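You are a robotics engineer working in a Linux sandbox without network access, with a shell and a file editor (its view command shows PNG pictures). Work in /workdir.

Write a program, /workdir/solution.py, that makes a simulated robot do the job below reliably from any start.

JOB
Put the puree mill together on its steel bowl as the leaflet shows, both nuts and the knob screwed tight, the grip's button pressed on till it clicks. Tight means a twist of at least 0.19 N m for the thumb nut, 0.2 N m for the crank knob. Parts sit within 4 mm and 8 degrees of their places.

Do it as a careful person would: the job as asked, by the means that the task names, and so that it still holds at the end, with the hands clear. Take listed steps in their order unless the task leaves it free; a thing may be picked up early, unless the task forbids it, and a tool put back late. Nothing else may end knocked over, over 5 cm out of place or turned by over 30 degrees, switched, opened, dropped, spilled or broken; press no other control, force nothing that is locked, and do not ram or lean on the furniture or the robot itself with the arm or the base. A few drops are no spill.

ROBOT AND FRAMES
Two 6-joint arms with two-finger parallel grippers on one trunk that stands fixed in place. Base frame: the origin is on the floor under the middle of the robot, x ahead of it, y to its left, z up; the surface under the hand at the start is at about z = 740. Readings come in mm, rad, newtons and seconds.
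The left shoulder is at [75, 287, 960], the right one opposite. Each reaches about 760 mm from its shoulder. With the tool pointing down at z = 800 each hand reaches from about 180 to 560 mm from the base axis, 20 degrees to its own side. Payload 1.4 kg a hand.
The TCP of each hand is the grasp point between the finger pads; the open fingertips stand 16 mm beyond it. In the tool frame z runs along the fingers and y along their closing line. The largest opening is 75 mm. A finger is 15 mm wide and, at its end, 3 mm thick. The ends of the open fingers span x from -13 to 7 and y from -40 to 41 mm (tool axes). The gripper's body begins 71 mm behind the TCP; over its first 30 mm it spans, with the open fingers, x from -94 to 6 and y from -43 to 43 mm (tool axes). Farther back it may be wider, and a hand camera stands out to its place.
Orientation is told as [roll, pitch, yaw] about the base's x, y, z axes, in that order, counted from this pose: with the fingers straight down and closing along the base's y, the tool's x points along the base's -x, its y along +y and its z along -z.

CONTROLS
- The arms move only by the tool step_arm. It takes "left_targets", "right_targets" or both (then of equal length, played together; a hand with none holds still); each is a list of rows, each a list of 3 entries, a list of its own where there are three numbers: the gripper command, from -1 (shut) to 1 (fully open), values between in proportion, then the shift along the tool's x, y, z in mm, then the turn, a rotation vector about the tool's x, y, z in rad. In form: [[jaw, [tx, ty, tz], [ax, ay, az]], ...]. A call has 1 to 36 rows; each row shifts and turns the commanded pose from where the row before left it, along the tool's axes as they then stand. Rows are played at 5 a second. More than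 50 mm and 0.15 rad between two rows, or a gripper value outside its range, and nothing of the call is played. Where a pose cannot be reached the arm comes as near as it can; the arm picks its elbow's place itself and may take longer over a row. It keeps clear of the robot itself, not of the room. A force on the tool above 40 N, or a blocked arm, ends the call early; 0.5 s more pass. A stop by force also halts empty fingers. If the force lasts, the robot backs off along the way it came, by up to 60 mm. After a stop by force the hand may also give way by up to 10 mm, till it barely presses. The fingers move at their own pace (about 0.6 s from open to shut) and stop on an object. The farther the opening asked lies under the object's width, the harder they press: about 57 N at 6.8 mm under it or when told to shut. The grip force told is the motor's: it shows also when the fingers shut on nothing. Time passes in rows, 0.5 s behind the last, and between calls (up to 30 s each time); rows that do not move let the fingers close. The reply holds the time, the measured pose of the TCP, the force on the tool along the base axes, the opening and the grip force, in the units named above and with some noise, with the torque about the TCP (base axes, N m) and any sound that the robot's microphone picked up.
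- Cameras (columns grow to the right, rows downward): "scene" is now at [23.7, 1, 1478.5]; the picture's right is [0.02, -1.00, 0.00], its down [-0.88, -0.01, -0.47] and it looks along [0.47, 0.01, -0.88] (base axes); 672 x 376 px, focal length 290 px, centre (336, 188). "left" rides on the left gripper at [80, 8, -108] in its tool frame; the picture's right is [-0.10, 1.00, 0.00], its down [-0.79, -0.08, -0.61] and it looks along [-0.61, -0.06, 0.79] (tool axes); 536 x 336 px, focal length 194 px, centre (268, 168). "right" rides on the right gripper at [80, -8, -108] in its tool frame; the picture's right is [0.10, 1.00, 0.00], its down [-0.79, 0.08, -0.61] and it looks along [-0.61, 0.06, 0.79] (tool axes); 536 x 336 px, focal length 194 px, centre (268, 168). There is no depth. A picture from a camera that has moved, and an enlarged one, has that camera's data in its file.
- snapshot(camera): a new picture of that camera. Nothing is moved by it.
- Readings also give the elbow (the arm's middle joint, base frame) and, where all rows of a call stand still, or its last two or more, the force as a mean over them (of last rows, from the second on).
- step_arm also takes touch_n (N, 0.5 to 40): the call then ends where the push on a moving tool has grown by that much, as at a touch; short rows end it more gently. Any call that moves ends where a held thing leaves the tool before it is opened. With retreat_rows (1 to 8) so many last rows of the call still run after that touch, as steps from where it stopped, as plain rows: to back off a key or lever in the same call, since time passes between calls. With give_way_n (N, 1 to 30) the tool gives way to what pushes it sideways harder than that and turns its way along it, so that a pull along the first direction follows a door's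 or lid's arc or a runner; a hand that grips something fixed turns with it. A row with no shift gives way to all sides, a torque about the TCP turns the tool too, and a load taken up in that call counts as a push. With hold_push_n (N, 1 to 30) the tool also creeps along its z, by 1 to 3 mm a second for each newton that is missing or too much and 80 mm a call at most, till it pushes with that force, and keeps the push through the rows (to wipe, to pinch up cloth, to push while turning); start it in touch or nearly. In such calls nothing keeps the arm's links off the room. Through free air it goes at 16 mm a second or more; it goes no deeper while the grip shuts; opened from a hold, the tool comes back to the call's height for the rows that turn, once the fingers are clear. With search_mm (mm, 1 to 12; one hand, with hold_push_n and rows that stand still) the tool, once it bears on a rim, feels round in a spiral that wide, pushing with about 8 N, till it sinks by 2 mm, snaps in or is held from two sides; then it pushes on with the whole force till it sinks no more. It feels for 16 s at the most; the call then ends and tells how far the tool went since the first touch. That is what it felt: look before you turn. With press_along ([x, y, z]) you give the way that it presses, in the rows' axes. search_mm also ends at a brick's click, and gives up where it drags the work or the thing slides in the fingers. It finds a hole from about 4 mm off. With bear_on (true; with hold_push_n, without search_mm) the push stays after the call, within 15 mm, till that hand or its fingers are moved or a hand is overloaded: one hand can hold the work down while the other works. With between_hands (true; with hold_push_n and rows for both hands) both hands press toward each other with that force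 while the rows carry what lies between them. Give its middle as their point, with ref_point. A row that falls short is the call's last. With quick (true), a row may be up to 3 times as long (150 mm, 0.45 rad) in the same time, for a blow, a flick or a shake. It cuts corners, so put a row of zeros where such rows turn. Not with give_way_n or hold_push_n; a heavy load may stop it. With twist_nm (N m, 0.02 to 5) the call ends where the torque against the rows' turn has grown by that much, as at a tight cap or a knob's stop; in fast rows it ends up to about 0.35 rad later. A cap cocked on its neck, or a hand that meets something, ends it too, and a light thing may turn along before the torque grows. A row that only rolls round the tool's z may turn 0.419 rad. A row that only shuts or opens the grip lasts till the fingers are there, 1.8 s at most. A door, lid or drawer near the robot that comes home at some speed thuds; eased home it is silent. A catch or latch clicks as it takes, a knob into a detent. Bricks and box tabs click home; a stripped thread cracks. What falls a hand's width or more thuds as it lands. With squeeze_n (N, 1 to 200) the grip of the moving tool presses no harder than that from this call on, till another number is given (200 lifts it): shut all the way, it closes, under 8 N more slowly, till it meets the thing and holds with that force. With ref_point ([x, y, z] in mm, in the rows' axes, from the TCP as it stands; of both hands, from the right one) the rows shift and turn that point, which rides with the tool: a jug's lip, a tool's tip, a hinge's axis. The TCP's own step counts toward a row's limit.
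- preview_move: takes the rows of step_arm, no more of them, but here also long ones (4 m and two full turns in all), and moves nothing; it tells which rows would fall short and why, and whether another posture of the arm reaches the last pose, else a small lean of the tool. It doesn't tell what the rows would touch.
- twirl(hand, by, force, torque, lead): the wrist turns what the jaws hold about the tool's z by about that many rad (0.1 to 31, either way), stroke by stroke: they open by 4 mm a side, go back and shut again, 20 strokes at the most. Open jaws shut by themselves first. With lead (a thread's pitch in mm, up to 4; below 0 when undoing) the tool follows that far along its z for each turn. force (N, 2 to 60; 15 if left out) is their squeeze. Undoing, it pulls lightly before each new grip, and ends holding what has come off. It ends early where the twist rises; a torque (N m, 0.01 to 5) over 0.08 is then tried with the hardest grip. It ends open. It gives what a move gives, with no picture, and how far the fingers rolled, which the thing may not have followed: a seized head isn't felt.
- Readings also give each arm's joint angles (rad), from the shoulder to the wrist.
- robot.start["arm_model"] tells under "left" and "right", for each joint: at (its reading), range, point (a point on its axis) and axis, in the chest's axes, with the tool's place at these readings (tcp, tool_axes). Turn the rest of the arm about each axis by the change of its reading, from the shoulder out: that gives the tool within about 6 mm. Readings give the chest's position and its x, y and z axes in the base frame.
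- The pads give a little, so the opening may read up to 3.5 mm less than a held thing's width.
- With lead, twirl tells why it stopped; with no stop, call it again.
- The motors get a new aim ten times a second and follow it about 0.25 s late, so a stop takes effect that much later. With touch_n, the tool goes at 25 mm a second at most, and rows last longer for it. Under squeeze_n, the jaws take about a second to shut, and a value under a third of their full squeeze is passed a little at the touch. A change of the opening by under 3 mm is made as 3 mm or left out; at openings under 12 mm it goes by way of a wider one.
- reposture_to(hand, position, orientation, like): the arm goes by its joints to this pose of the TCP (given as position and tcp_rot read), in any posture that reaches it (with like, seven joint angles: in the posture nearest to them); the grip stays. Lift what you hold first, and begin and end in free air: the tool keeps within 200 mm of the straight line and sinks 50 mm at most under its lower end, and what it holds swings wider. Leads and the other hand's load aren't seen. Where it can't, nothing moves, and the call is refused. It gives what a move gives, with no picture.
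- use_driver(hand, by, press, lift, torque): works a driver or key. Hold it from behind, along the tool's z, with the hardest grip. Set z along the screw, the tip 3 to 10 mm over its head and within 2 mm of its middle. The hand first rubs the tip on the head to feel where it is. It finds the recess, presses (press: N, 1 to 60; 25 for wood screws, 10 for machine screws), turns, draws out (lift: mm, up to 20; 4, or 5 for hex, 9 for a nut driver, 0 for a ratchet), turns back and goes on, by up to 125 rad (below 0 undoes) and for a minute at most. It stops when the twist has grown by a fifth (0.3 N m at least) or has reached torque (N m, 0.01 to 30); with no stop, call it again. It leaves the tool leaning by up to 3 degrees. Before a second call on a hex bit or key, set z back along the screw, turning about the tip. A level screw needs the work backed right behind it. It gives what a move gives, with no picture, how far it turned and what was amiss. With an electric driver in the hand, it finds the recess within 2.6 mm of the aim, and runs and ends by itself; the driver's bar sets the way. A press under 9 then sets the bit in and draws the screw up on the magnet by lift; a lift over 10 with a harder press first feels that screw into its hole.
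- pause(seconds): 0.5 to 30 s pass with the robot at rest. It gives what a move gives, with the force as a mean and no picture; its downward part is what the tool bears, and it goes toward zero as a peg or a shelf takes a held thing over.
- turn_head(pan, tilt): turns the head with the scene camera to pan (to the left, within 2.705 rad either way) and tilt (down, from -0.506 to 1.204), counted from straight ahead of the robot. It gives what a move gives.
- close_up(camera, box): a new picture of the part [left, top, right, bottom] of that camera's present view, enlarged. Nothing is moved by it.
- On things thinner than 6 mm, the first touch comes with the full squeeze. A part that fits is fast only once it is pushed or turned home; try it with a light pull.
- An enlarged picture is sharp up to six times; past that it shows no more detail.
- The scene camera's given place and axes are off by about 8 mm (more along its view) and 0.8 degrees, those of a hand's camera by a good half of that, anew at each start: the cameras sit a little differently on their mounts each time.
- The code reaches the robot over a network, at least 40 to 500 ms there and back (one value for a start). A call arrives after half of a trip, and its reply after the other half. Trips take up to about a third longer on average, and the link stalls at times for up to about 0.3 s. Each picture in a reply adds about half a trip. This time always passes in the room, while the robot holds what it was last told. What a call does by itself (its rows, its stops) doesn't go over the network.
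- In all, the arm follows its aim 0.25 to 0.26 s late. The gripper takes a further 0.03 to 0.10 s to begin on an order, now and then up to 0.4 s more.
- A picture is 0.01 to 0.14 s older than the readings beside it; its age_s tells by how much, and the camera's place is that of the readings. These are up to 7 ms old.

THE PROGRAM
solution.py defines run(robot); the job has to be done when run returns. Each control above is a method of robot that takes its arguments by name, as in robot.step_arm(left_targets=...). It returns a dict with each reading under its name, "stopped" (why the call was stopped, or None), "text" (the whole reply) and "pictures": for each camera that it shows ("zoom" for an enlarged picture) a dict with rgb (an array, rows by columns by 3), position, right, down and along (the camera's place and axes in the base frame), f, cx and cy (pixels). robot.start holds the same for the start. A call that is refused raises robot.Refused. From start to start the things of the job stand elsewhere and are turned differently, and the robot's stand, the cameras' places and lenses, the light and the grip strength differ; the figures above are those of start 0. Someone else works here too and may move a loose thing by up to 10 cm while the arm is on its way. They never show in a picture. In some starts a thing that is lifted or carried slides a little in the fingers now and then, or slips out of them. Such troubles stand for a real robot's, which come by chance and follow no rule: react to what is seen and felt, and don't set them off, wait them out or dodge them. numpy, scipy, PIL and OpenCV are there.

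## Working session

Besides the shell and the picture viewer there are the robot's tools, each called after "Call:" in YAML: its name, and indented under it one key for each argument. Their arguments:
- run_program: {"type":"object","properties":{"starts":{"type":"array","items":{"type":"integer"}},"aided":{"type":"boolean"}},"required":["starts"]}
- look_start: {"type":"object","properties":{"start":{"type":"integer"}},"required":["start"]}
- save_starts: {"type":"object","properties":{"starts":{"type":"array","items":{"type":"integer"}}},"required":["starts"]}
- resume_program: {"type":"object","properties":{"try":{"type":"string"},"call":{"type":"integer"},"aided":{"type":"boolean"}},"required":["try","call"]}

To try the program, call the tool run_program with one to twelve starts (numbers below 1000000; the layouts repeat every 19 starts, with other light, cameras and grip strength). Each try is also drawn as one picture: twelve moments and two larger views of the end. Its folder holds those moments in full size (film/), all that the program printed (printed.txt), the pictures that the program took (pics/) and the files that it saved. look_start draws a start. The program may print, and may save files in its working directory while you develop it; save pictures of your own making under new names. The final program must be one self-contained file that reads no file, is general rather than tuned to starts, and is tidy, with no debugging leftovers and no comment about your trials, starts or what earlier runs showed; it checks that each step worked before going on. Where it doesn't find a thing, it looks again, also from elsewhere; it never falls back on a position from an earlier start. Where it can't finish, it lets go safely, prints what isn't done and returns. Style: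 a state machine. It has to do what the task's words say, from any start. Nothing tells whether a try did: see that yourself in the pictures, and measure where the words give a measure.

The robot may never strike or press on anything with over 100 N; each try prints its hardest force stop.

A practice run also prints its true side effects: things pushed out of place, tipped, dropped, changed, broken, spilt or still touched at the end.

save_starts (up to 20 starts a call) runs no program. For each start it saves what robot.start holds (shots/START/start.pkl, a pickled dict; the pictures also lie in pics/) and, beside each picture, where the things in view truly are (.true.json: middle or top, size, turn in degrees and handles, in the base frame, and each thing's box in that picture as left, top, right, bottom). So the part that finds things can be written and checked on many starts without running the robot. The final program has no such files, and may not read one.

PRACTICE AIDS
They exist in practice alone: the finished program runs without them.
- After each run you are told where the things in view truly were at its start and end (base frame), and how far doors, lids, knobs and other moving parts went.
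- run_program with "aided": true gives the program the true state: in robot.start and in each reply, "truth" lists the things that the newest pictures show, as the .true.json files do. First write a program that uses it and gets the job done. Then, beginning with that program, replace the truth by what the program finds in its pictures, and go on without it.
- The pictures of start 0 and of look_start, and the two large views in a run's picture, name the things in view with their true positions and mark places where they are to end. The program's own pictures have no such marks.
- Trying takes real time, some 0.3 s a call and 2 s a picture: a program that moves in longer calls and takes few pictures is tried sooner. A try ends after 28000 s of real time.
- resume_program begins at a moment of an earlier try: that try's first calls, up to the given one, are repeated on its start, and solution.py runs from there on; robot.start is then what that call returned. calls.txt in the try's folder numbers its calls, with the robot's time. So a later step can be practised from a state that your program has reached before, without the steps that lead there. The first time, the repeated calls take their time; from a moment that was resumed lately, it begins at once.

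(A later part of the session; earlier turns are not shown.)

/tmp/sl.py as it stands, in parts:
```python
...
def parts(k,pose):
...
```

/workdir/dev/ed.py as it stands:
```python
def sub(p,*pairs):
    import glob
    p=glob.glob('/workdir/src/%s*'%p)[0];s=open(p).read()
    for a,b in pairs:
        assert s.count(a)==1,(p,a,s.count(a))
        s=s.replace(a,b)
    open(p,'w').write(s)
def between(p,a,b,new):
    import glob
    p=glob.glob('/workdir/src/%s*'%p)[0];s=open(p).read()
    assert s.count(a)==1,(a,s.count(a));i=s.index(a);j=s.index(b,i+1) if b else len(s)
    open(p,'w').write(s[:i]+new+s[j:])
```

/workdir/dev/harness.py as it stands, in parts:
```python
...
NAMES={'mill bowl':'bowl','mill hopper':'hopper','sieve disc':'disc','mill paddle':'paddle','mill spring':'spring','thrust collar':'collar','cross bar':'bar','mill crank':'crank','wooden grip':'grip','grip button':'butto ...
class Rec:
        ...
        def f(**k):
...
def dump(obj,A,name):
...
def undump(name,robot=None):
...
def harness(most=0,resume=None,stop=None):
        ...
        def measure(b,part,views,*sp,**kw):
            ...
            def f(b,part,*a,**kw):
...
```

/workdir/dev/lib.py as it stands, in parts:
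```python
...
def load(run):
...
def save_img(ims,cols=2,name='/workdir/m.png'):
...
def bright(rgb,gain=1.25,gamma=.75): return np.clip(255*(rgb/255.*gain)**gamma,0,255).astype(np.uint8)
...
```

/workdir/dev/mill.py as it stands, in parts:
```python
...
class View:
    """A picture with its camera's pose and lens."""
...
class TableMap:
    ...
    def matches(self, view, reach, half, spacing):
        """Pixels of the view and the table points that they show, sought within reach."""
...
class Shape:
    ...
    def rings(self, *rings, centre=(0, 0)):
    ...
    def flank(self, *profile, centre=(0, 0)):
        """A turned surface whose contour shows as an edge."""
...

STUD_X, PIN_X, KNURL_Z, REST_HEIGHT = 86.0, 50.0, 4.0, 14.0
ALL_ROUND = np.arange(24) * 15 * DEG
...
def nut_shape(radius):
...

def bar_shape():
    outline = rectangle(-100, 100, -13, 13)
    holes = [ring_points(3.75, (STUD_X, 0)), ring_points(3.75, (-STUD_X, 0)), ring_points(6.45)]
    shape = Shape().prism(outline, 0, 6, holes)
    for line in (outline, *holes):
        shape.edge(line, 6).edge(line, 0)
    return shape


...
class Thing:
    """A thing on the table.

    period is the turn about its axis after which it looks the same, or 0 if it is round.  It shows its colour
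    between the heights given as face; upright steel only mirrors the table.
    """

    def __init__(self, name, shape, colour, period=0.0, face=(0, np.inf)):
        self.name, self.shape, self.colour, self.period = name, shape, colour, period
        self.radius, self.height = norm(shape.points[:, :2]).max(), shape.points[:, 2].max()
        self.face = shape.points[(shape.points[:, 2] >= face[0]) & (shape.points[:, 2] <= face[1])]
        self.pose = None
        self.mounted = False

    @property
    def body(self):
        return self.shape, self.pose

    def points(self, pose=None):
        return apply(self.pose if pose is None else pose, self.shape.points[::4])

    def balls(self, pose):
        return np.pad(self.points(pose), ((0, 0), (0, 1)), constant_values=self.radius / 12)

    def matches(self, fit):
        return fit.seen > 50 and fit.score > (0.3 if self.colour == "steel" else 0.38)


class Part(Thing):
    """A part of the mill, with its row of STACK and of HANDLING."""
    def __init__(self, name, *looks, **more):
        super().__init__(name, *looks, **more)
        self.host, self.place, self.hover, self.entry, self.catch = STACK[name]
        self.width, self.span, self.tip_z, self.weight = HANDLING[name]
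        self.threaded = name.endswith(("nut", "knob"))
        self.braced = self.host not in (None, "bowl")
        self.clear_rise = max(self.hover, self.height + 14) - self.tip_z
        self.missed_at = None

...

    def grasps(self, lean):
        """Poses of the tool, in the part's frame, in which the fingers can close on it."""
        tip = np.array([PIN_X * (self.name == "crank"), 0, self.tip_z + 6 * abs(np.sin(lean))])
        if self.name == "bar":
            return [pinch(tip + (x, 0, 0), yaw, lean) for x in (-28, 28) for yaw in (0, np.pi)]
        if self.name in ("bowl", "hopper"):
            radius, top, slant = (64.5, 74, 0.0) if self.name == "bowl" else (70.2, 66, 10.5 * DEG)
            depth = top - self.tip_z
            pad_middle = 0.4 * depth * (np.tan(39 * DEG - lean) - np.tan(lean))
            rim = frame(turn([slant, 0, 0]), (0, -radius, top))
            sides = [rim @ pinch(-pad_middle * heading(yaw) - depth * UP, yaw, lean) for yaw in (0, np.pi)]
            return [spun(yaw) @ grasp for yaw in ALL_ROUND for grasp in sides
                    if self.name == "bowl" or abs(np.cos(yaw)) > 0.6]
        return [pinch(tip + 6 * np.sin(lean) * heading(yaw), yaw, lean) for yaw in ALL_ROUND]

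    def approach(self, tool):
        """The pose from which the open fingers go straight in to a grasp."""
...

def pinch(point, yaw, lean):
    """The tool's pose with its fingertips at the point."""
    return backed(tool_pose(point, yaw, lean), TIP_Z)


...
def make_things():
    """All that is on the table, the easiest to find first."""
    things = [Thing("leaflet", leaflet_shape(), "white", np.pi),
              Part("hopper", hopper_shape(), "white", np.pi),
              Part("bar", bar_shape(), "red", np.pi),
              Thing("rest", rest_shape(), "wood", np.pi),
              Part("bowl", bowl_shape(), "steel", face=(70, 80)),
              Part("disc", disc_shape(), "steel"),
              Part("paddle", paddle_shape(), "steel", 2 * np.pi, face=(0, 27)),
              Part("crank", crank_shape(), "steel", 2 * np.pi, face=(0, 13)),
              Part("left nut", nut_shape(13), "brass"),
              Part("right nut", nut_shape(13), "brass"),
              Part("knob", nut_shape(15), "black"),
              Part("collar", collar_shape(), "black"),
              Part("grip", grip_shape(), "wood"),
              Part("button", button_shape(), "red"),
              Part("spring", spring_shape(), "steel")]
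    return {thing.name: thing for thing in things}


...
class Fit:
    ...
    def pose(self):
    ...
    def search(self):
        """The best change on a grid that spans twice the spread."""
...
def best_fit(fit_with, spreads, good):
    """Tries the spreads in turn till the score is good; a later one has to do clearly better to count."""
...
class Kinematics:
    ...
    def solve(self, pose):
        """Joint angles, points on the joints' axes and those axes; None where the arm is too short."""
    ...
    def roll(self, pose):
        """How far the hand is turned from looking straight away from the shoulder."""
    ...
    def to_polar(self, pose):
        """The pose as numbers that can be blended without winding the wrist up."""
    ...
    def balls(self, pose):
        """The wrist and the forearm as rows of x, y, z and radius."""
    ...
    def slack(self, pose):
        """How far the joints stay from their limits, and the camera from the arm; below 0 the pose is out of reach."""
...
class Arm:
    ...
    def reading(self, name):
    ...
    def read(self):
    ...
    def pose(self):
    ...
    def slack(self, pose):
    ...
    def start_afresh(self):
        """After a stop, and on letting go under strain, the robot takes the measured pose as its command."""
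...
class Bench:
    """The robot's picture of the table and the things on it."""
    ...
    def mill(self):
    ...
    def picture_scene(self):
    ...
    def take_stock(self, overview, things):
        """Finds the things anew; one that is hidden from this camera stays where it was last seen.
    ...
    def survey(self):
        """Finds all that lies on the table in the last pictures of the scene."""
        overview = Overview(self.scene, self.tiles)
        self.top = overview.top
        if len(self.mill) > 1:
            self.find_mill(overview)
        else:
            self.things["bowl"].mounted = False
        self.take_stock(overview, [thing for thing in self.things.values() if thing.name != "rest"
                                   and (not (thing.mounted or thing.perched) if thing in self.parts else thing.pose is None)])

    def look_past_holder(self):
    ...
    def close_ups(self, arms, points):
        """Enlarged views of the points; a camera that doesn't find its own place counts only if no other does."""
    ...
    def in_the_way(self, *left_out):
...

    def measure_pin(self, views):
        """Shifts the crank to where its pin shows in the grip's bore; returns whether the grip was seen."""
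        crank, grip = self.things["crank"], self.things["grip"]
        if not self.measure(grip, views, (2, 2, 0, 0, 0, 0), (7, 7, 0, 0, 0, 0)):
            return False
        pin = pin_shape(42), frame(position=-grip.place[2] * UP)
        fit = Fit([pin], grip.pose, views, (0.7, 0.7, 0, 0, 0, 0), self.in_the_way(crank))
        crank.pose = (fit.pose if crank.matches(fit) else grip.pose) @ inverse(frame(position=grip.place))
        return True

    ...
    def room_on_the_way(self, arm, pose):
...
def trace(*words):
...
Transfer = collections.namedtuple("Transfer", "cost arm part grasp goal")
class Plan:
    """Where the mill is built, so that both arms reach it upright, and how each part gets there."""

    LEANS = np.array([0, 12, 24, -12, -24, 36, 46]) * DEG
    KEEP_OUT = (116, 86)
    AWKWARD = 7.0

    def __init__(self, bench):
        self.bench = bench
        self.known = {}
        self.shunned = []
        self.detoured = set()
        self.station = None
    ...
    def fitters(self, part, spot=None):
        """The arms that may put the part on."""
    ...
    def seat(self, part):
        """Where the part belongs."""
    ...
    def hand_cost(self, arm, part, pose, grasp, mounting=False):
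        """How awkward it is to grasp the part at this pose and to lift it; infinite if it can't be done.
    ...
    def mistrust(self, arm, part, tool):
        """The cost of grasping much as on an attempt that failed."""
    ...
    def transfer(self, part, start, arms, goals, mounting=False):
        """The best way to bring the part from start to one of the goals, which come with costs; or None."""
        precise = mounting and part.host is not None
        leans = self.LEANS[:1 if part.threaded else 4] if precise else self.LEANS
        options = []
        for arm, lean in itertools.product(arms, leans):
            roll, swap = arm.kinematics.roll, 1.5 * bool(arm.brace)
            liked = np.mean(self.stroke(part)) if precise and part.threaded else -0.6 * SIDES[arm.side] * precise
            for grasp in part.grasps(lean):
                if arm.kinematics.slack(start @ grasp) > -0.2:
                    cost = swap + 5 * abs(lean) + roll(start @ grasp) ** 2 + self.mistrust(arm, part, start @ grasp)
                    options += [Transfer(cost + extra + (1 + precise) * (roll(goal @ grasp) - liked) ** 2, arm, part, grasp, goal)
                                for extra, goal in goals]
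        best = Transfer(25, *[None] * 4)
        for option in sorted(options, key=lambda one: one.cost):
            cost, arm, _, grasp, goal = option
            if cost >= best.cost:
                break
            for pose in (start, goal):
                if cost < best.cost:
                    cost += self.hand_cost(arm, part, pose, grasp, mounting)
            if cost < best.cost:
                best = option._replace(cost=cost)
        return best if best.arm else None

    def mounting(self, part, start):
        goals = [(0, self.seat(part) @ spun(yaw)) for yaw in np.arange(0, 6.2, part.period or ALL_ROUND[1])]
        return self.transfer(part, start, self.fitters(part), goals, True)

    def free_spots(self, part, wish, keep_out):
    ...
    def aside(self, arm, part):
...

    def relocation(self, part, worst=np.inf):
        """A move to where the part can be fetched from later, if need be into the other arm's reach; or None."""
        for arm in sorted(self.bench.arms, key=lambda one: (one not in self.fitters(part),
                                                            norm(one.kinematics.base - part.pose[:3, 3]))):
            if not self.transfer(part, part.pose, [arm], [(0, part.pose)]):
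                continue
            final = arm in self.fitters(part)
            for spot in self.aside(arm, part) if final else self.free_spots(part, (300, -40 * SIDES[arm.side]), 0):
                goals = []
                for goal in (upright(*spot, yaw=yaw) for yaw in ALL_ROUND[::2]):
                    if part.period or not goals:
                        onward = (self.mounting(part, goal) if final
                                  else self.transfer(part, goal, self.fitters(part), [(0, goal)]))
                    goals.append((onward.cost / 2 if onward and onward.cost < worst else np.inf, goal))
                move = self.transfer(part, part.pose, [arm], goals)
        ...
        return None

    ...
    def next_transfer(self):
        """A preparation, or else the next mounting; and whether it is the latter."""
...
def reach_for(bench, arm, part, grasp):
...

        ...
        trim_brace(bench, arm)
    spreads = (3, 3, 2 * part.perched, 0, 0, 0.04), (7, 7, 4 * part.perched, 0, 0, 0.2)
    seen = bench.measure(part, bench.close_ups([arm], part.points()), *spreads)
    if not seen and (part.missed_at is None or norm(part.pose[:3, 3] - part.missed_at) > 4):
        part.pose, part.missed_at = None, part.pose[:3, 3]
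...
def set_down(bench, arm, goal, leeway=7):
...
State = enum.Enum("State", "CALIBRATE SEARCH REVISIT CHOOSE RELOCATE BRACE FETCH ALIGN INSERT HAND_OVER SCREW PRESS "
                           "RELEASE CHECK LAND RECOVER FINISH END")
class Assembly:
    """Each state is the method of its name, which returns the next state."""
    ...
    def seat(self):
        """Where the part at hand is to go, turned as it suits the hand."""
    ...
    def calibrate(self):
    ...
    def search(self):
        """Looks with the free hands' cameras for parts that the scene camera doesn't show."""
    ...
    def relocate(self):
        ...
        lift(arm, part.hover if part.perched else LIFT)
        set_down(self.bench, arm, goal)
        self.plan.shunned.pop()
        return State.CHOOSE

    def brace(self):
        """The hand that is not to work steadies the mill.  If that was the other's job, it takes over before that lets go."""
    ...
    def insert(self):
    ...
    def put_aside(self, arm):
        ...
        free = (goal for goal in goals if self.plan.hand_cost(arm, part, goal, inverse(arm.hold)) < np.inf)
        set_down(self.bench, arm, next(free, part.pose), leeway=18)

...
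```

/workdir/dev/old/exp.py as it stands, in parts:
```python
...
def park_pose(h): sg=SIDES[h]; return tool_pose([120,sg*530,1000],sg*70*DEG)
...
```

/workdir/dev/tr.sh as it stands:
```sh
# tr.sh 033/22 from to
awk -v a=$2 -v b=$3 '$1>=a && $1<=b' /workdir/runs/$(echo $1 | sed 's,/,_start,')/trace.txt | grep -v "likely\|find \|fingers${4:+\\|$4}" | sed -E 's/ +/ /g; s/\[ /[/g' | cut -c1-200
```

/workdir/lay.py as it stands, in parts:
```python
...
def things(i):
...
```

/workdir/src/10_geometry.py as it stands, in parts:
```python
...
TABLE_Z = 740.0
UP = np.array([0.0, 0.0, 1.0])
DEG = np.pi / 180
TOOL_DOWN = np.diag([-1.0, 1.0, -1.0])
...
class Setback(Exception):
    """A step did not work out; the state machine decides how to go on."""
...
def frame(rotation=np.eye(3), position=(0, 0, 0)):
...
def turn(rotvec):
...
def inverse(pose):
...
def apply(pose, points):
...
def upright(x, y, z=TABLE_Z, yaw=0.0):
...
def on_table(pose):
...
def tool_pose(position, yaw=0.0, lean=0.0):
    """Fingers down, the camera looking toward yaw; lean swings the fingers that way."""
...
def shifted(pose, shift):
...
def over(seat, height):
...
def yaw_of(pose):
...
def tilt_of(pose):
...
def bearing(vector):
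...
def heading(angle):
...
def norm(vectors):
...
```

View /workdir/runs/057_start206/film.png

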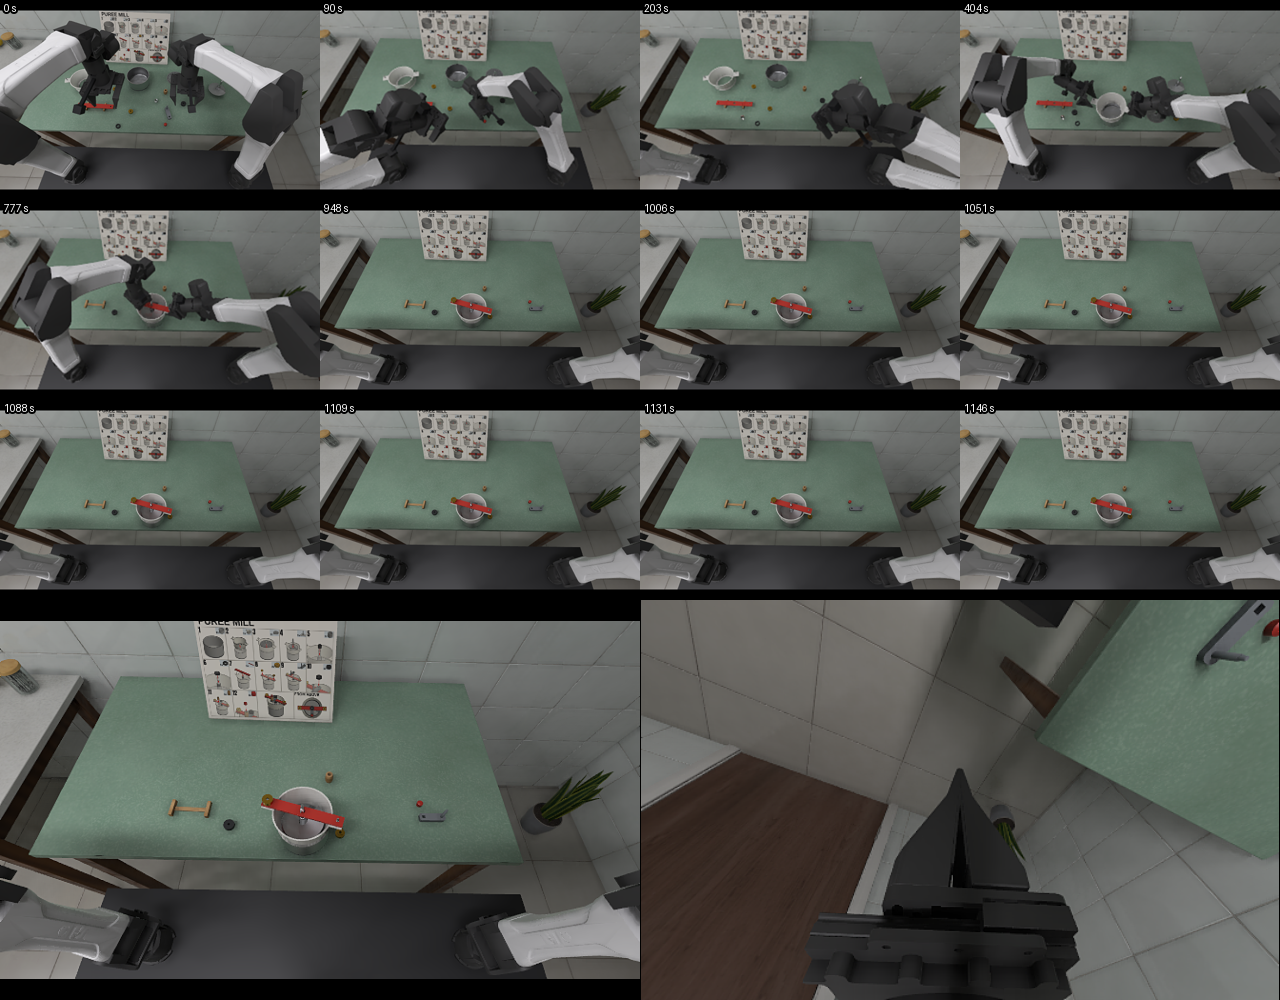

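```bash
cd /workdir/runs/057_start206; awk 'NR>=405 && NR<=470 {printf "%s:%s:%s ", $1,$2,substr($4,1,5)}' calls.txt; echo; ls pics | grep png | grep -n scene | head -5; ls pics | grep png | sed -n '175,225p' | tr '\n' ' '
```

```text
405:855.4:close 406:857.0:step_ 407:858.7:step_ 408:859.8:step_ 409:861.0:step_ 410:861.1:snaps 411:861.6:close 412:866.4:step_ 413:867.4:step_ 414:868.3:step_ 415:869.1:step_ 416:870.1:step_ 417:871.1:step_ 418:871.9:step_ 419:872.8:step_ 420:874.0:step_ 421:874.1:snaps 422:874.6:close 423:875.2:close 424:883.7:step_ 425:885.0:step_ 426:889.2:step_ 427:889.4:snaps 428:894.4:step_ 429:894.5:snaps 430:896.5:step_ 431:897.5:step_ 432:899.3:step_ 433:900.4:step_ 434:908.3:step_ 435:910.1:step_ 436:910.2:snaps 437:910.7:close 438:915.5:step_ 439:915.7:snaps 440:917.0:step_ 441:918.6:step_ 442:921.2:step_ 443:924.1:step_ 444:924.2:snaps 445:924.4:close 446:924.6:close 447:924.8:close 448:925.0:close 449:925.3:close 450:925.5:close 451:929.6:step_ 452:930.6:step_ 453:932.3:step_ 454:939.7:step_ 455:939.8:snaps 456:940.0:close 457:940.3:close 458:940.5:close 459:940.7:close 460:940.9:close 461:941.1:close 462:947.8:snaps 463:948.0:close 464:948.2:close 465:948.4:close 466:948.6:close 467:948.8:close 468:949.0:close 469:955.5:snaps 470:955.7:close 
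3:000_scene.png
4:005_scene.png
161:494_scene.png
168:505_scene.png
175:512_scene.png
512_scene.png 513_zoom.png 514_zoom.png 515_zoom.png 516_zoom.png 517_zoom.png 518_zoom.png 519_scene.png 520_zoom.png 521_zoom.png 522_zoom.png 523_zoom.png 524_zoom.png 525_zoom.png 526_scene.png 527_zoom.png 528_zoom.png 529_zoom.png 530_zoom.png 531_zoom.png 532_zoom.png 533_scene.png 534_zoom.png 535_zoom.png 536_zoom.png 537_zoom.png 538_zoom.png 539_zoom.png 540_scene.png 541_zoom.png 542_zoom.png 543_zoom.png 544_zoom.png 545_zoom.png 546_zoom.png 547_scene.png 548_zoom.png 549_zoom.png 550_zoom.png 551_zoom.png 552_zoom.png 553_zoom.png 554_scene.png 555_zoom.png 556_zoom.png 557_zoom.png 558_zoom.png 559_zoom.png 560_zoom.png 561_scene.png 562_zoom.png 
```

```bash
cd /workdir/runs/057_start206; ls pics | grep png | sed -n '150,174p' | tr '\n' ' '; cd /workdir/dev; cat > /tmp/v.py <<'EOF'
import sys; sys.path.insert(0,'/workdir/dev')
from lib import *
d='/workdir/runs/057_start206/pics/'
fs=sorted(glob.glob(d+'*.png'))
ims=[cv2.imread(f)[...,::-1] for f in fs[157:160]]+[cv2.imread(d+'507_zoom.png')[...,::-1]]
save_img([bright(i) for i in ims])
EOF
python3 /tmp/v.py
```

```text
453_zoom.png 458_left.png 459_zoom.png 470_left.png 471_zoom.png 472_zoom.png 476_left.png 478_left.png 485_right.png 486_zoom.png 489_right.png 494_scene.png 495_zoom.png 496_zoom.png 497_zoom.png 498_zoom.png 499_zoom.png 500_zoom.png 505_scene.png 506_zoom.png 507_zoom.png 508_zoom.png 509_zoom.png 510_zoom.png 511_zoom.png 
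```

View /workdir/m.png

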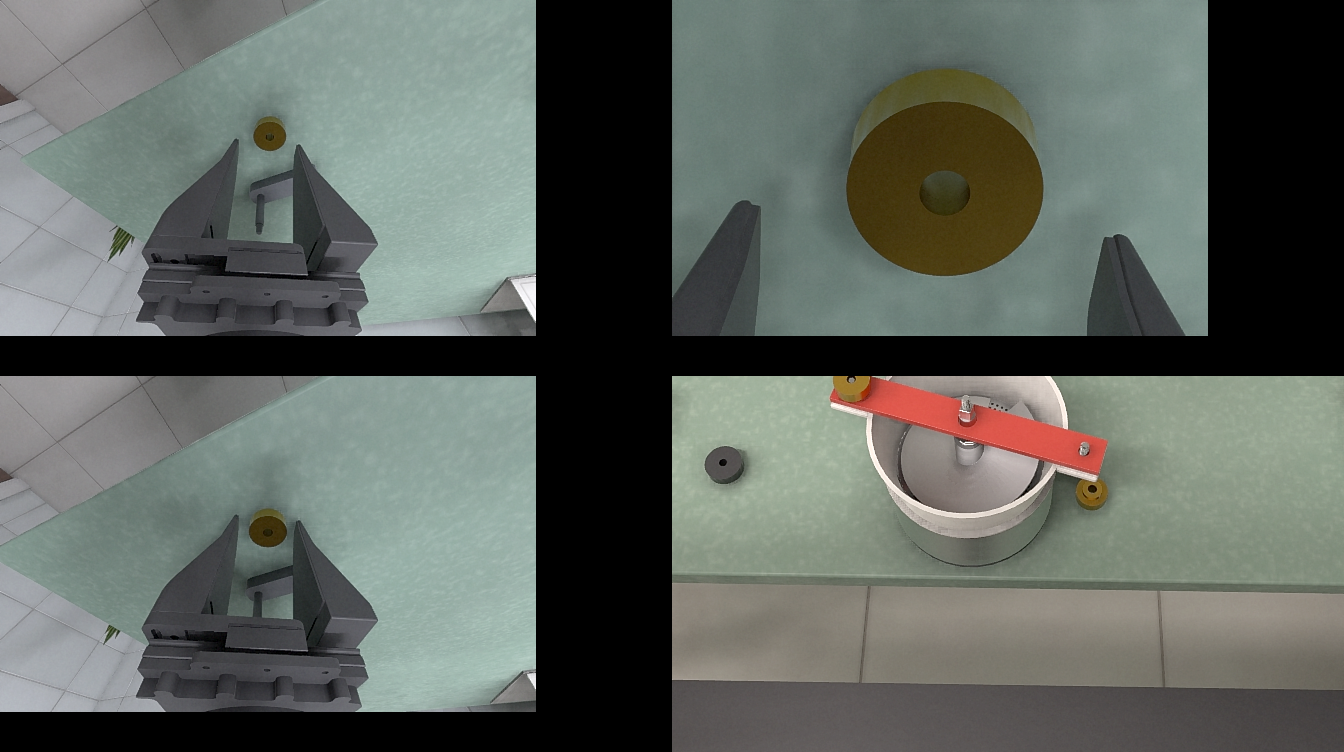

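```bash
cd /workdir/dev; cat > /tmp/s.py <<'EOF'
import sys,re; sys.path.insert(0,'/workdir/dev')
from harness import *
for d in sorted(glob.glob('/workdir/runs/0[2-5]*')):
    if not os.path.exists(d+'/log.pkl') or not os.path.exists(d+'/trace.txt'): continue
    T=open(d+'/trace.txt').read().split('\n');ev=[];cur=None
    for l in T:
        m=re.search(r'== (FETCH|RELOCATE|ALIGN|INSERT|SCREW) (left|right) (?:left |right )?(\w+)',l)
        if m: cur=m[1],m[2],m[3]
        if re.search('##.*(left the tool|slipped)',l): ev.append((int(l.split()[0]),cur))
    if not ev: continue
    L=pickle.load(open(d+'/log.pkl','rb'))
    for n,(st,side,name) in ev:
        r0=[x for x in L if x[0]==n][0][3];out=None
        for x in L:
            if x[0]>n and x[1]=='snapshot' and x[2]['camera']=='scene':
                out=[(t['centre'],t['tilt']) for t in x[3].get('truth') or [] if NAMES.get(t['name'])==name];b=[t['centre'][:2] for t in x[3].get('truth') or [] if NAMES.get(t['name'])=='bowl'];break
        print(d[-12:],n,st,name,'hand',np.round(r0[side+'_position']),out,'bowl',b)
EOF
python3 /tmp/s.py
```

```text
048_start104 144 FETCH bowl hand [ 441. -128.  873.] [([517.0, -109.0, 777.0], 0)] bowl [[517.0, -109.0]]
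048_start104 266 ALIGN disc hand [ 593. -244.  905.] [([600.0, -257.0, 757.0], 0)] bowl [[352.0, -73.0]]
049_start107 136 FETCH bowl hand [312. -50. 888.] [([408.0, 22.0, 777.0], 0)] bowl [[408.0, 22.0]]
051_start102 139 FETCH bowl hand [393. -31. 882.] [([432.0, -40.0, 777.0], 0)] bowl [[432.0, -40.0]]
051_start110 698 ALIGN nut hand [ 427. -259.  914.] [([311.0, 4.0, 879.0], 0), ([433.0, -270.0, 747.0], 0)] bowl [[330.0, -80.0]]
051_start112 376 FETCH nut hand [315. 423. 783.] [([429.0, -343.0, 747.0], 0), ([306.0, 428.0, 747.0], 0)] bowl [[323.0, -1.0]]
051_start112 565 ALIGN nut hand [433. 290. 913.] [([429.0, -343.0, 747.0], 0), ([627.0, 397.0, 747.0], 0)] bowl [[311.0, -18.0]]
051_start112 608 ALIGN nut hand [433. 247. 916.] [([429.0, -343.0, 747.0], 0), ([389.0, 346.0, 747.0], 0)] bowl [[309.0, -21.0]]
051_start113 465 FETCH nut hand [ 361. -316.  781.] [([366.0, -321.0, 747.0], 0), ([311.0, 52.0, 879.0], 0)] bowl [[339.0, -30.0]]
055_start143 91 RELOCATE nut hand [343.  78. 876.] [([374.0, 73.0, 747.0], 0), ([288.0, -197.0, 747.0], 0)] bowl [[366.0, -78.0]]
055_start143 572 ALIGN nut hand [ 288. -196.  792.] [([303.0, 64.0, 883.0], 2), ([304.0, -200.0, 747.0], 0)] bowl [[328.0, -18.0]]
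055_start145 142 RELOCATE nut hand [207. 158. 783.] [([526.0, 176.0, 747.0], 0), ([211.0, 158.0, 747.0], 0)] bowl [[521.0, 86.0]]
056_start204 137 RELOCATE paddle hand [ 453. -415.  874.] [] bowl []
056_start204 230 ALIGN paddle hand [ 403. -383.  955.] [] bowl []
```

```bash
cd /workdir/dev; cat > rebuild206.py <<'EOF'
"""Rebuilds the program's state of 057/206 at call 454 from the pictures."""
from harness import *
mill.trace=lambda *a:None
d='/workdir/runs/057_start206/'
def pic(f): j=json.load(open(f[:-4]+'.json'));j['rgb']=cv2.imread(f)[...,::-1].copy();return j
fs=sorted(glob.glob(d+'pics/*.png'));print(fs[:3],{k:v for k,v in pic(fs[0]).items() if k!='rgb'})
EOF
python3 rebuild206.py; ls /workdir/shots | tr '\n' ' '
```

```text
['/workdir/runs/057_start206/pics/000_left.png', '/workdir/runs/057_start206/pics/000_right.png', '/workdir/runs/057_start206/pics/000_scene.png'] {'position': [196.4, 196.8, 1131.0], 'right': [0.0955, 0.9954, 0.0023], 'down': [0.7845, -0.0767, 0.6153], 'along': [0.6127, -0.0571, -0.7883], 'f': 193.5, 'cx': 268.0, 'cy': 168.0, 'age_s': 0.045}
0 1 10 11 12 13 14 15 16 17 18 2 3 4 5 6 7 8 9 
```

Call:
save_starts:
  starts: [206]

```text
shots/206: start.pkl, pics/000_scene.true.json, pics/000_right.true.json, pics/000_left.true.json
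```

```bash
cd /workdir/dev; cat > rebuild206.py <<'EOF'
"""Rebuilds the program's state of 057/206 at call 454 from the pictures."""
from harness import *
mill.trace=lambda *a:print(*a) if a[0]=='fingers' else None
d='/workdir/runs/057_start206/'
def pic(f): j=json.load(open(f[:-4]+'.json'));j['rgb']=cv2.imread(f)[...,::-1].copy();return j
fs=sorted(glob.glob(d+'pics/*.png'))[3:]
class R:
    class Refused(Exception): pass
    start=pickle.load(open('/workdir/shots/206/start.pkl','rb'));n=454
    def __init__(s):
        s.r={k:v for k,v in s.start.items() if k not in('pictures','truth')};s.r.update(text='',stopped=None)
    def step_arm(s,**k):
        for a in A.bench.arms:
            if a.side+'_targets' in k and a.side in fs[0]:
                T=View(pic(fs[0])).told_pose@inverse(M[a.side]);s.r[a.side+'_position']=T[:3,3];s.r[a.side+'_tcp_rot']=Rotation.from_matrix(T[:3,:3]@TOOL_DOWN).as_euler('xyz')
        return dict(s.r)
    def turn_head(s,**k): pass
    def snapshot(s,camera): assert camera in fs[0];return {'pictures':{camera:pic(fs.pop(0))}}
    def close_up(s,**k): assert 'zoom' in fs[0];return {'pictures':{'zoom':pic(fs.pop(0))}}
A=Assembly(R());b=A.bench;M={a.side:a.mount for a in b.arms}
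A.calibrate();A.plan=p=Plan(b);print(p.station[:3,3])
for part in b.parts[:8]: part.pose=p.seat(part);part.mounted=True
A.fastened.add(b.things['left nut'])
fs[:]=[f for f in fs if os.path.basename(f)>='505'];b.picture_scene();b.survey()
for t in b.things.values(): print(t.name,t.pose if t.pose is None else (t.pose[:3,3],round(yaw_of(t.pose)/DEG)))
os.chdir(d);os.makedirs('ck',exist_ok=True);dump((State.RECOVER,A),A,'ck/s0454_RECOVER.pkl')
EOF
python3 rebuild206.py
cat > /tmp/r.py <<'EOF'
import sys; sys.path.insert(0,'/workdir/dev')
from harness import *
st,A=undump('/workdir/runs/057_start206/ck/s0454_RECOVER.pkl');b,p=A.bench,A.plan;nut=b.things['right nut'];c=b.things['bowl'].pose;p0=nut.pose
for leans in ([0,12,24,-12,-24,36,46],[0,12,24,-12,-24,36,46,-36]):
    Plan.LEANS=np.array(leans)*DEG
    def t(pose):
        nut.pose=pose;p.known.clear();m=p.transfer(nut,nut.pose,b.arms,[(0,nut.pose)])
        return '  .  ' if not m else f"{m.arm.side[0]}{round(-m.arm.kinematics.to_polar(pose@m.grasp)[5]/DEG):<4}"
    print('actual',norm((p0-c)[:2,3]),t(p0))
    for r in (90,105,125): print(r,*[t(shifted(c,r*heading(a*DEG))) for a in range(0,360,30)],flush=True)
EOF
time python3 /tmp/r.py
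```

```text
fingers left [ 0.1  -1.26  6.62 -0.   -0.    0.  ] 0.9158823362868047
fingers left [ 0.03  0.12  0.04 -0.   -0.    0.  ] 0.8964959116224828
fingers right [-3.46  1.03  2.09  0.   -0.   -0.  ] 0.9340542053308456
fingers right [ 0.08 -0.06  0.08 -0.   -0.   -0.  ] 0.9415392930872857
[350.  30. 740.]
leaflet (array([885.41, 153.37, 740.  ]), -2)
hopper (array([349.  ,  33.41, 800.  ]), 74)
bar (array([349.  ,  33.41, 866.  ]), 74)
rest (array([418.81, 355.84, 740.  ]), 87)
bowl (array([349.  ,  33.41, 740.  ]), -2)
disc (array([349.  ,  33.41, 803.1 ]), 74)
paddle (array([349.  ,  33.41, 806.1 ]), -16)
crank (array([ 395.62, -301.01,  740.  ]), -90)
left nut (array([373.39, 115.88, 872.  ]), 74)
right nut (array([345.  , -64.29, 740.  ]), 0)
knob (array([368.26, 238.95, 740.  ]), 0)
collar (array([349.  ,  33.41, 858.9 ]), -16)
grip (array([521.43, -37.12, 740.  ]), -9)
button (array([ 440.48, -298.99,  740.  ]), -9)
spring (array([349.  ,  33.41, 843.9 ]), -16)
actual 97.78153504608972   .  
90   .   l-24    .     .     .     .     .     .     .     .   r-24  r-12 
105 l-24  l-24    .     .   l-24  r-12    .     .     .     .   r-24  r-12 
125 l-12  l-24  l-24  l46   l46   r-12    .   l-12  l-12  r-24  r-12  r-12 
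actual 97.78153504608972 r-36 
90   .   l-24    .     .     .     .     .     .     .     .   r-24  r-12 
105 l-24  l-24  l-36    .   l-24  r-12    .     .     .   r-36  r-24  r-12 
125 l-12  l-24  l-36  l46   l46   r-12    .   l-12  l-12  r-24  r-12  r-12 
real	1m48.041s
user	1m48.167s
sys	0m0.060s
```

```bash
cd /workdir/dev; cat > /tmp/e3.py <<'EOF'
import sys; sys.path.insert(0,'/workdir/dev')
from ed import *
sub('35',('STUD_X, PIN_X, KNURL_Z, REST_HEIGHT = 86.0, 50.0, 4.0, 14.0','STUD_X, PIN_X, KNURL_Z, KNURL_MIDDLE, REST_HEIGHT = 86.0, 50.0, 4.0, 9.0, 14.0'),
('''def bar_shape():''','''def tumbled_nut_shape(radius):
    """A nut with the edges of its neck, which lie in the shade while it stands upright."""
    return nut_shape(radius).rings((8, 0), (8, KNURL_Z), (3.25, 0)).flank((8, 0), (8, KNURL_Z))


def bar_shape():'''),
('''    def grasps(self, lean):''','''    @property
    def tumbled(self):
        """By how many quarter turns it is tipped over."""
        return 0 if self.pose is None else round(tilt_of(self.pose) / (90 * DEG))

    def grasps(self, lean):'''),
('''def pinch(point''','''class Nut(Part):
    """A thumb nut or the knob.  After a fall it may lie on its side or upside down."""

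    @property
    def middle(self):
        return apply(self.pose, KNURL_MIDDLE * UP)

    def lying(self, spot, rotation):
        """Its pose when it is turned that way and touches the table, with its middle over the spot."""
        pose = frame(rotation, (*spot, 0)) @ frame(position=-KNURL_MIDDLE * UP)
        return shifted(pose, (TABLE_Z - min(pose[2, 3], *self.points(pose)[:, 2])) * UP)

    def tipped(self, quarters):
        """Its pose at rest where it is now, tipped by so many quarter turns the way it leans."""
        return self.lying(self.middle[:2], turn(UP * bearing(self.pose[:3, 2])) @ turn([0, quarters * 90 * DEG, 0]))


def pinch(point'''),
('self.threaded = name.endswith(("nut", "knob"))','self.threaded = isinstance(self, Nut)'),
('Part("left nut"','Nut("left nut"'),('Part("right nut"','Nut("right nut"'),('Part("knob"','Nut("knob"'))
sub('60',('''        self.take_stock(overview, [thing for thing in self.things.values() if thing.name != "rest"
                                   and (not (thing.mounted or thing.perched) if thing in self.parts else thing.pose is None)])
''','''        loose = [part for part in self.parts if not (part.mounted or part.perched or part.tumbled)]
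        self.take_stock(overview, [thing for thing in self.things.values()
                                   if thing in loose or thing.pose is None and thing.name != "rest"])
'''),
('''    def measure_pin(self''','''    def measure_lie(self, nut, views):
        """Finds which way up a nut lies on the table, and corrects its pose; returns whether it was seen."""
        spot, found = upright(*nut.middle[:2]), []
        for quarters in range(3):
            as_thought = quarters == nut.tumbled
            shape = tumbled_nut_shape(nut.radius) if quarters else nut.shape
            lie = inverse(spot) @ (nut.pose if as_thought else nut.tipped(quarters))
            fit = best_fit(functools.partial(Fit, [(shape, lie)], spot, views, others=self.in_the_way(nut)),
                           [(reach, reach, 0, 0, 0, 1.6 * (quarters == 1)) for reach in (3, 7)], 0.6)
            trace("lie", quarters, round(fit.score, 2), fit.seen, fit.change)
            if nut.matches(fit):
                found.append((fit.score + 0.04 * as_thought, fit.pose @ lie))
        if found:
            nut.pose = max(found, key=lambda match: match[0])[1]
        return bool(found)

    def measure_pin(self'''))
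sub('70',('''    LEANS = np.array([0, 12, 24, -12, -24, 36, 46]) * DEG
''','''    LEANS = np.array([0, 12, 24, -12, -24, 36, 46, -36]) * DEG
'''),
('''        return self.transfer(part, start, self.fitters(part), goals, True)
''','''        return None if part.tumbled else self.transfer(part, start, self.fitters(part), goals, True)
'''),
('''        leans = self.LEANS[:1 if part.threaded else 4] if precise else self.LEANS
''','''        leans = self.LEANS[:1 if part.threaded else 4] if precise else self.LEANS[:8 if self.bench.mill else 7]
'''),
('''    def relocation(self, part, worst=np.inf):
        """A move to where the part can be fetched from later, if need be into the other arm's reach; or None."""
''','''    def righting(self, nut):
        """A move that tips a tumbled nut a quarter turn toward upright, or else brings it out into the open; or None.

        The hand takes it leaning far one way and sets it down leaning far the other way.
        """
        x, y, z = nut.middle
        stand = inverse(nut.pose) @ upright(x, y, max(z - KNURL_MIDDLE, TABLE_Z), bearing(nut.pose[:3, 2]))
        swings = [*itertools.permutations((self.LEANS.min(), self.LEANS.max())), *zip(self.LEANS, self.LEANS)]
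        picks = []
        for arm, (first, last) in itertools.product(self.bench.arms, swings):
            for grasp in stand @ part_grasps(first):
                tool, tipped = nut.pose @ grasp, tool_pose(nut.middle, 0, last) @ inverse(grasp)
                if abs(grasp[2, 1]) < 0.1 and (cost := self.hand_cost(arm, nut, nut.pose, grasp)) < np.inf:
                    cost += 6 * tilt_of(tipped) + arm.kinematics.roll(tool) ** 2 + self.mistrust(arm, nut, tool)
                    picks.append(Transfer(cost + 1.5 * bool(arm.brace), arm, nut, grasp, tipped))
        for pick in sorted(picks, key=lambda one: one.cost)[:6]:
            _, arm, _, grasp, tipped = pick
            for spot in self.aside(arm, nut):
                goals = [nut.lying(spot, turn(UP * yaw) @ tipped[:3, :3]) for yaw in ALL_ROUND]
                costs = [self.hand_cost(arm, nut, goal, grasp) + 3 * (abs(arm.kinematics.roll(goal @ grasp)) - 1.3) ** 2
                         for goal in goals]
                if min(costs) < 1:
                    return pick._replace(goal=goals[np.argmin(costs)])
        return None

    def relocation(self, part, worst=np.inf):
        """A move to where the part can be fetched from later, if need be into the other arm's reach; or None."""
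        if part.tumbled:
            return self.righting(part)
'''.replace('part_grasps','nut.grasps')))
sub('80',('''    spreads = (3, 3, 2 * part.perched, 0, 0, 0.04), (7, 7, 4 * part.perched, 0, 0, 0.2)
    seen = bench.measure(part, bench.close_ups([arm], part.points()), *spreads)
''','''    views, axis = bench.close_ups([arm], part.points()), part.pose[:3, 2]
    if part.threaded and not part.perched:
        seen = bench.measure_lie(part, views)
    else:
        seen = bench.measure(part, views, (3, 3, 2 * part.perched, 0, 0, 0.04), (7, 7, 4 * part.perched, 0, 0, 0.2))
    if axis @ part.pose[:3, 2] < np.cos(15 * DEG):
        raise Setback(f"the {part.name} lies another way than was thought")
'''))
sub('90',('''        set_down(self.bench, arm, goal)
        self.plan.shunned.pop()
''','''        set_down(self.bench, arm, goal)
        if tilt_of(goal) > DEG:
            part.pose = part.tipped(part.tumbled)
        self.plan.shunned.pop()
'''),
('next(free, part.pose), leeway=18','part.pose if part.tumbled else next(free, part.pose), leeway=18'))
EOF
python3 /tmp/e3.py; python3 rebuild206.py | tail -1
cat > /tmp/r.py <<'EOF'
import sys; sys.path.insert(0,'/workdir/dev')
from harness import *
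mill.trace=print
st,A=undump('/workdir/runs/057_start206/ck/s0454_RECOVER.pkl');b,p=A.bench,A.plan;nut=b.things['right nut']
for a in b.arms: a.reply[a.side+'_position']=a.park_pose[:3,3]
t=time.time();print(b.measure_lie(nut,[b.tiles[1]]),nut.tumbled,time.time()-t);nut.pose=nut.tipped(2)
for i in range(4):
    t=time.time();m,mount=p.next_transfer();k=m.arm.kinematics
    print(m.part.name,m.arm.side,mount,round(m.cost,1),k.to_polar(m.part.pose@m.grasp),k.to_polar(m.goal@m.grasp),m.goal[:3,3],round(tilt_of(m.goal)/DEG),time.time()-t,[round((lambda B:(B[:,2]-B[:,3]).min()-740)(m.arm.balls(P@m.grasp,42)),1) for P in(m.part.pose,m.goal)])
    if mount: break
    m.part.pose=m.goal
    if tilt_of(m.goal)>DEG: nut.pose=nut.tipped(nut.tumbled)
EOF
python3 /tmp/r.py
```

```text
spring (array([349.  ,  33.41, 843.9 ]), -16)
lie 0 0.74 216 [-0.04  0.   -0.    0.   -0.    0.  ]
lie 1 0.29 364 [-3.12 -2.89 -0.   -0.   -0.   -1.88]
lie 2 0.78 380 [ 1.58 -0.35  0.    0.   -0.    0.  ]
True 0 2.4204742908477783
right nut right False 14.3 [369.76   0.68 758.47  -1.57   0.     0.63  -0.  ] [349.97   0.14 761.18   1.17  -0.    -0.8   -0.  ] [ 407.69 -248.61  754.73] 98 2.2206223011016846 [np.float64(-0.1), np.float64(5.7)]
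right nut right False 2.1 [357.52   0.19 762.46   1.12  -0.     0.63  -0.  ] [351.53   0.15 756.05   1.16  -0.    -0.8   -0.  ] [ 409.68 -241.21  740.  ] 8 0.32857489585876465 [np.float64(3.9), np.float64(0.6)]
right nut right True 0.9 [355.02   0.17 758.     0.09   0.     0.    -0.  ] [364.68   0.76 890.     0.52  -0.     0.     0.  ] [324.62 -49.06 872.  ] 0 1.2495343685150146 [np.float64(2.0), np.float64(134.0)]
```

```bash
cd /workdir/dev; cat > /tmp/e4.py <<'EOF'
import sys; sys.path.insert(0,'/workdir/dev')
from ed import *
sub('60',('found.append((fit.score + 0.04 * as_thought, fit.pose @ lie))','found.append(((fit.score - 0.38) * fit.seen, fit.pose @ lie))'),
('''            as_thought = quarters == nut.tumbled
''',''),('nut.pose if as_thought else','nut.pose if quarters == nut.tumbled else'))
sub('70',('''        leans = self.LEANS[:1 if part.threaded else 4] if precise else self.LEANS[:8 if self.bench.mill else 7]
''','''        if precise:
            leans = self.LEANS[:1 if part.threaded else 4]
        else:
            leans = self.LEANS if self.bench.things["hopper"].mounted else self.LEANS[:-1]
'''),('''46, -36]) * DEG
''','''46, -36]) * DEG  # the last one reaches in under the hopper
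'''))
EOF
python3 /tmp/e4.py
cat > lietest.py <<'EOF'
from harness import *
fs=sorted(f for p in('*nut','knob') for f in glob.glob(f'/workdir/runs/05[2-6]*/ck/f*_{p}.pkl'))[int(sys.argv[1])::2]
things=make_things();res=[];t0=time.time()
for f in fs:
    fit=undump(f)[0]
    if not on_table(fit.guess): continue
    nut=things['knob' if 'knob' in f else 'left nut'];nut.pose=fit.guess;out=[]
    mill.trace=lambda *a:out.append((float(a[2]),a[3]))
    b=types.SimpleNamespace(in_the_way=lambda p:fit.others);ok=Bench.measure_lie(b,nut,fit.views)
    e=[round((s-.38)*n) for s,n in out];print(e[0]-max(e[1:]),f[14:].replace('/ck/f',' '),ok,nut.tumbled,out,round(norm((nut.pose-fit.pose)[:3,3]),2),flush=True)
    if time.time()-t0>200: break
EOF
export OMP_NUM_THREADS=1 OPENBLAS_NUM_THREADS=1; python3 lietest.py 0 > a.txt 2>&1 & python3 lietest.py 1 > b.txt 2>&1; wait; cat a.txt b.txt | wc -l; cat a.txt b.txt | sort -n | head -14; cat a.txt b.txt | awk '{print $NF}' | sort -n | tail -3
```

```text
119
0 055_start143 0052_leftnut.pkl False 0 [(0.0, 0), (0.0, 0), (0.0, 0)] 0.0
7 052_start112 0079_rightnut.pkl False 0 [(0.01, 229), (0.07, 297), (0.02, 396)] 3.69
18 053_start119 0031_rightnut.pkl False 0 [(0.01, 229), (0.02, 285), (0.01, 395)] 6.61
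57 053_start118 0102_rightnut.pkl False 0 [(0.01, 228), (0.01, 381), (0.01, 394)] 4.21
96 054_start140 0063_leftnut.pkl True 0 [(0.67, 209), (0.19, 317), (0.29, 387)] 0.0
96 055_start140 0087_leftnut.pkl True 0 [(0.71, 209), (0.11, 276), (0.31, 387)] 0.0
103 052_start112 0111_knob.pkl True 0 [(0.65, 224), (0.22, 267), (0.21, 400)] 0.0
122 053_start119 0047_rightnut.pkl True 0 [(0.68, 228), (0.17, 257), (0.14, 395)] 0.0
125 052_start110 0064_rightnut.pkl True 0 [(0.71, 229), (0.19, 257), (0.17, 395)] 0.0
128 056_start203 0094_leftnut.pkl True 0 [(0.7, 229), (0.17, 261), (0.16, 396)] 0.0
134 053_start118 0485_leftnut.pkl True 0 [(0.74, 229), (0.18, 260), (0.17, 395)] 0.0
134 056_start202 0131_rightnut.pkl True 0 [(0.69, 225), (0.17, 376), (0.22, 403)] 0.0
136 054_start135 0093_knob.pkl True 0 [(0.71, 227), (0.14, 253), (0.15, 395)] 0.0
140 055_start143 0584_rightnut.pkl True 0 [(0.73, 229), (0.15, 262), (0.16, 396)] 0.0
3.69
4.21
6.61
```

```bash
cd /workdir; cp solution.py dev/solution_057.py; cat > solution.py <<'EOF'
import sys; sys.path.insert(0,'/workdir/dev')
from harness import *
first=[1]
def stop(A,st):
    if first:
        first.clear();b=A.bench;b.arms[0].reply.clear();b.arms[0].reply.update(A.robot.start)
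        for a in b.arms: a.start_afresh();a.opening=float(a.reading('gripper_width'))
    return st is State.INSERT
run=harness(most=5,resume=('/workdir/runs/057_start206',454),stop=stop)
EOF
```

```text
(no output)
```

Call:
resume_program:
  try: "057_start206"
  call: 454
  aided: true

```text
start 206: the program ran to its end; ended at 1084 s after 66 calls; force stops 0; side effects: none; picture: runs/059_start206/film.png
truly, at the start (base frame, mm): mill bowl middle [592.0, 131.0, 777.0], turned 126.0 degrees; mill hopper middle [564.0, 452.0, 782.0], turned -79.0 degrees; sieve disc middle [634.0, -99.0, 757.0], turned -95.0 degrees; mill paddle middle [553.0, -353.0, 788.0], turned -100.0 degrees; mill spring middle [460.0, 19.0, 747.0], turned -169.0 degrees; thrust collar middle [299.0, 215.0, 743.0], turned -118.0 degrees; cross bar middle [410.0, 357.0, 757.0], turned -92.0 degrees; mill crank middle [381.0, -50.0, 767.0], turned 17.0 degrees; wooden grip middle [517.0, -35.0, 757.0], turned -53.0 degrees; thumb nut middle [385.0, 158.0, 747.0], turned 125.0 degrees; thumb nut middle [532.0, 272.0, 747.0], turned -20.0 degrees; crank knob middle [443.0, -139.0, 747.0], turned 82.0 degrees; grip button middle [315.0, -36.0, 747.0], turned 104.0 degrees; bar rest middle [410.0, 357.0, 747.0], turned -92.0 degrees
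truly, at the end (base frame, mm): 
[465 t962] Setback: the right arm finds no free way.
[476 t986] Setback: the right arm finds no free way.
[487 t1010] Setback: the right arm finds no free way.
[498 t1036] Setback: the right arm finds no free way.
[509 t1060] Setback: the right arm finds no free way.
[520 t1084] Setback: the right arm finds no free way.
end call 520 t1084 mounted 8 cpu 61
```

```bash
cd /workdir; sh dev/tr.sh 059/206 454 480; cd dev; cat > /tmp/r.py <<'EOF'
import sys; sys.path.insert(0,'/workdir/dev')
from harness import *
st,A=undump(sorted(glob.glob('/workdir/runs/059_start206/ck/s0465*'))[0]);b,p=A.bench,A.plan;_,arm,part,grasp,goal=A.move;k=arm.kinematics
g=part.approach(part.pose@grasp);print(k.to_polar(g),arm.opening,arm.reading('gripper_width'))
for r in range(0,140,15): P=shifted(g,r*UP);print(r,round(b.room_on_the_way(arm,P),1),round(arm.slack(P),2),k.solve(P)[0])
print(k.limits.T)
EOF
python3 /tmp/r.py
```

```text
454 940 == RECOVER
461 940 == SEARCH
461 940 == CHOOSE
461 940 == RELOCATE right right nut 9.2 [370.39 0.68 758.47 -1.46 0. 0.63 -0. ] [357.52 0.19 758.47 1.12 -0. 0.63 -0. ]
465 962 ## Setback: the right arm finds no free way.
465 962 == RECOVER
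472 962 == SEARCH
472 962 == CHOOSE
472 962 == RELOCATE right right nut 11.2 [370.4 0.68 758.47 -1.46 0. 0.63 -0. ] [357.52 0.19 758.47 1.12 -0. 0.63 -0. ]
476 986 ## Setback: the right arm finds no free way.
476 986 == RECOVER
[372.93   0.63 784.47  -1.41   0.     0.63  -0.  ] 42 42.2
0 21.8 0.55 [0.3  0.96 1.49 1.02 1.02 1.  ]
15 24.6 0.51 [0.3  0.92 1.48 1.06 1.02 1.  ]
30 24.6 0.47 [0.3  0.89 1.48 1.1  1.02 1.  ]
45 24.1 0.43 [0.3  0.86 1.47 1.14 1.02 1.  ]
60 24.7 0.39 [0.3  0.83 1.45 1.18 1.02 1.  ]
75 21.7 0.35 [0.3  0.8  1.44 1.23 1.02 1.  ]
90 18.7 0.3 [0.3  0.78 1.42 1.27 1.02 1.  ]
105 23.6 0.26 [0.3  0.76 1.39 1.32 1.02 1.  ]
120 32.0 0.21 [0.3  0.74 1.36 1.37 1.02 1.  ]
135 40.0 0.16 [0.3  0.72 1.33 1.42 1.02 1.  ]
[[-2.58 -1.54  0.03 -1.54  0.03 -2.06]
 [ 3.02  2.06  3.05  1.54  3.11  2.06]]
```

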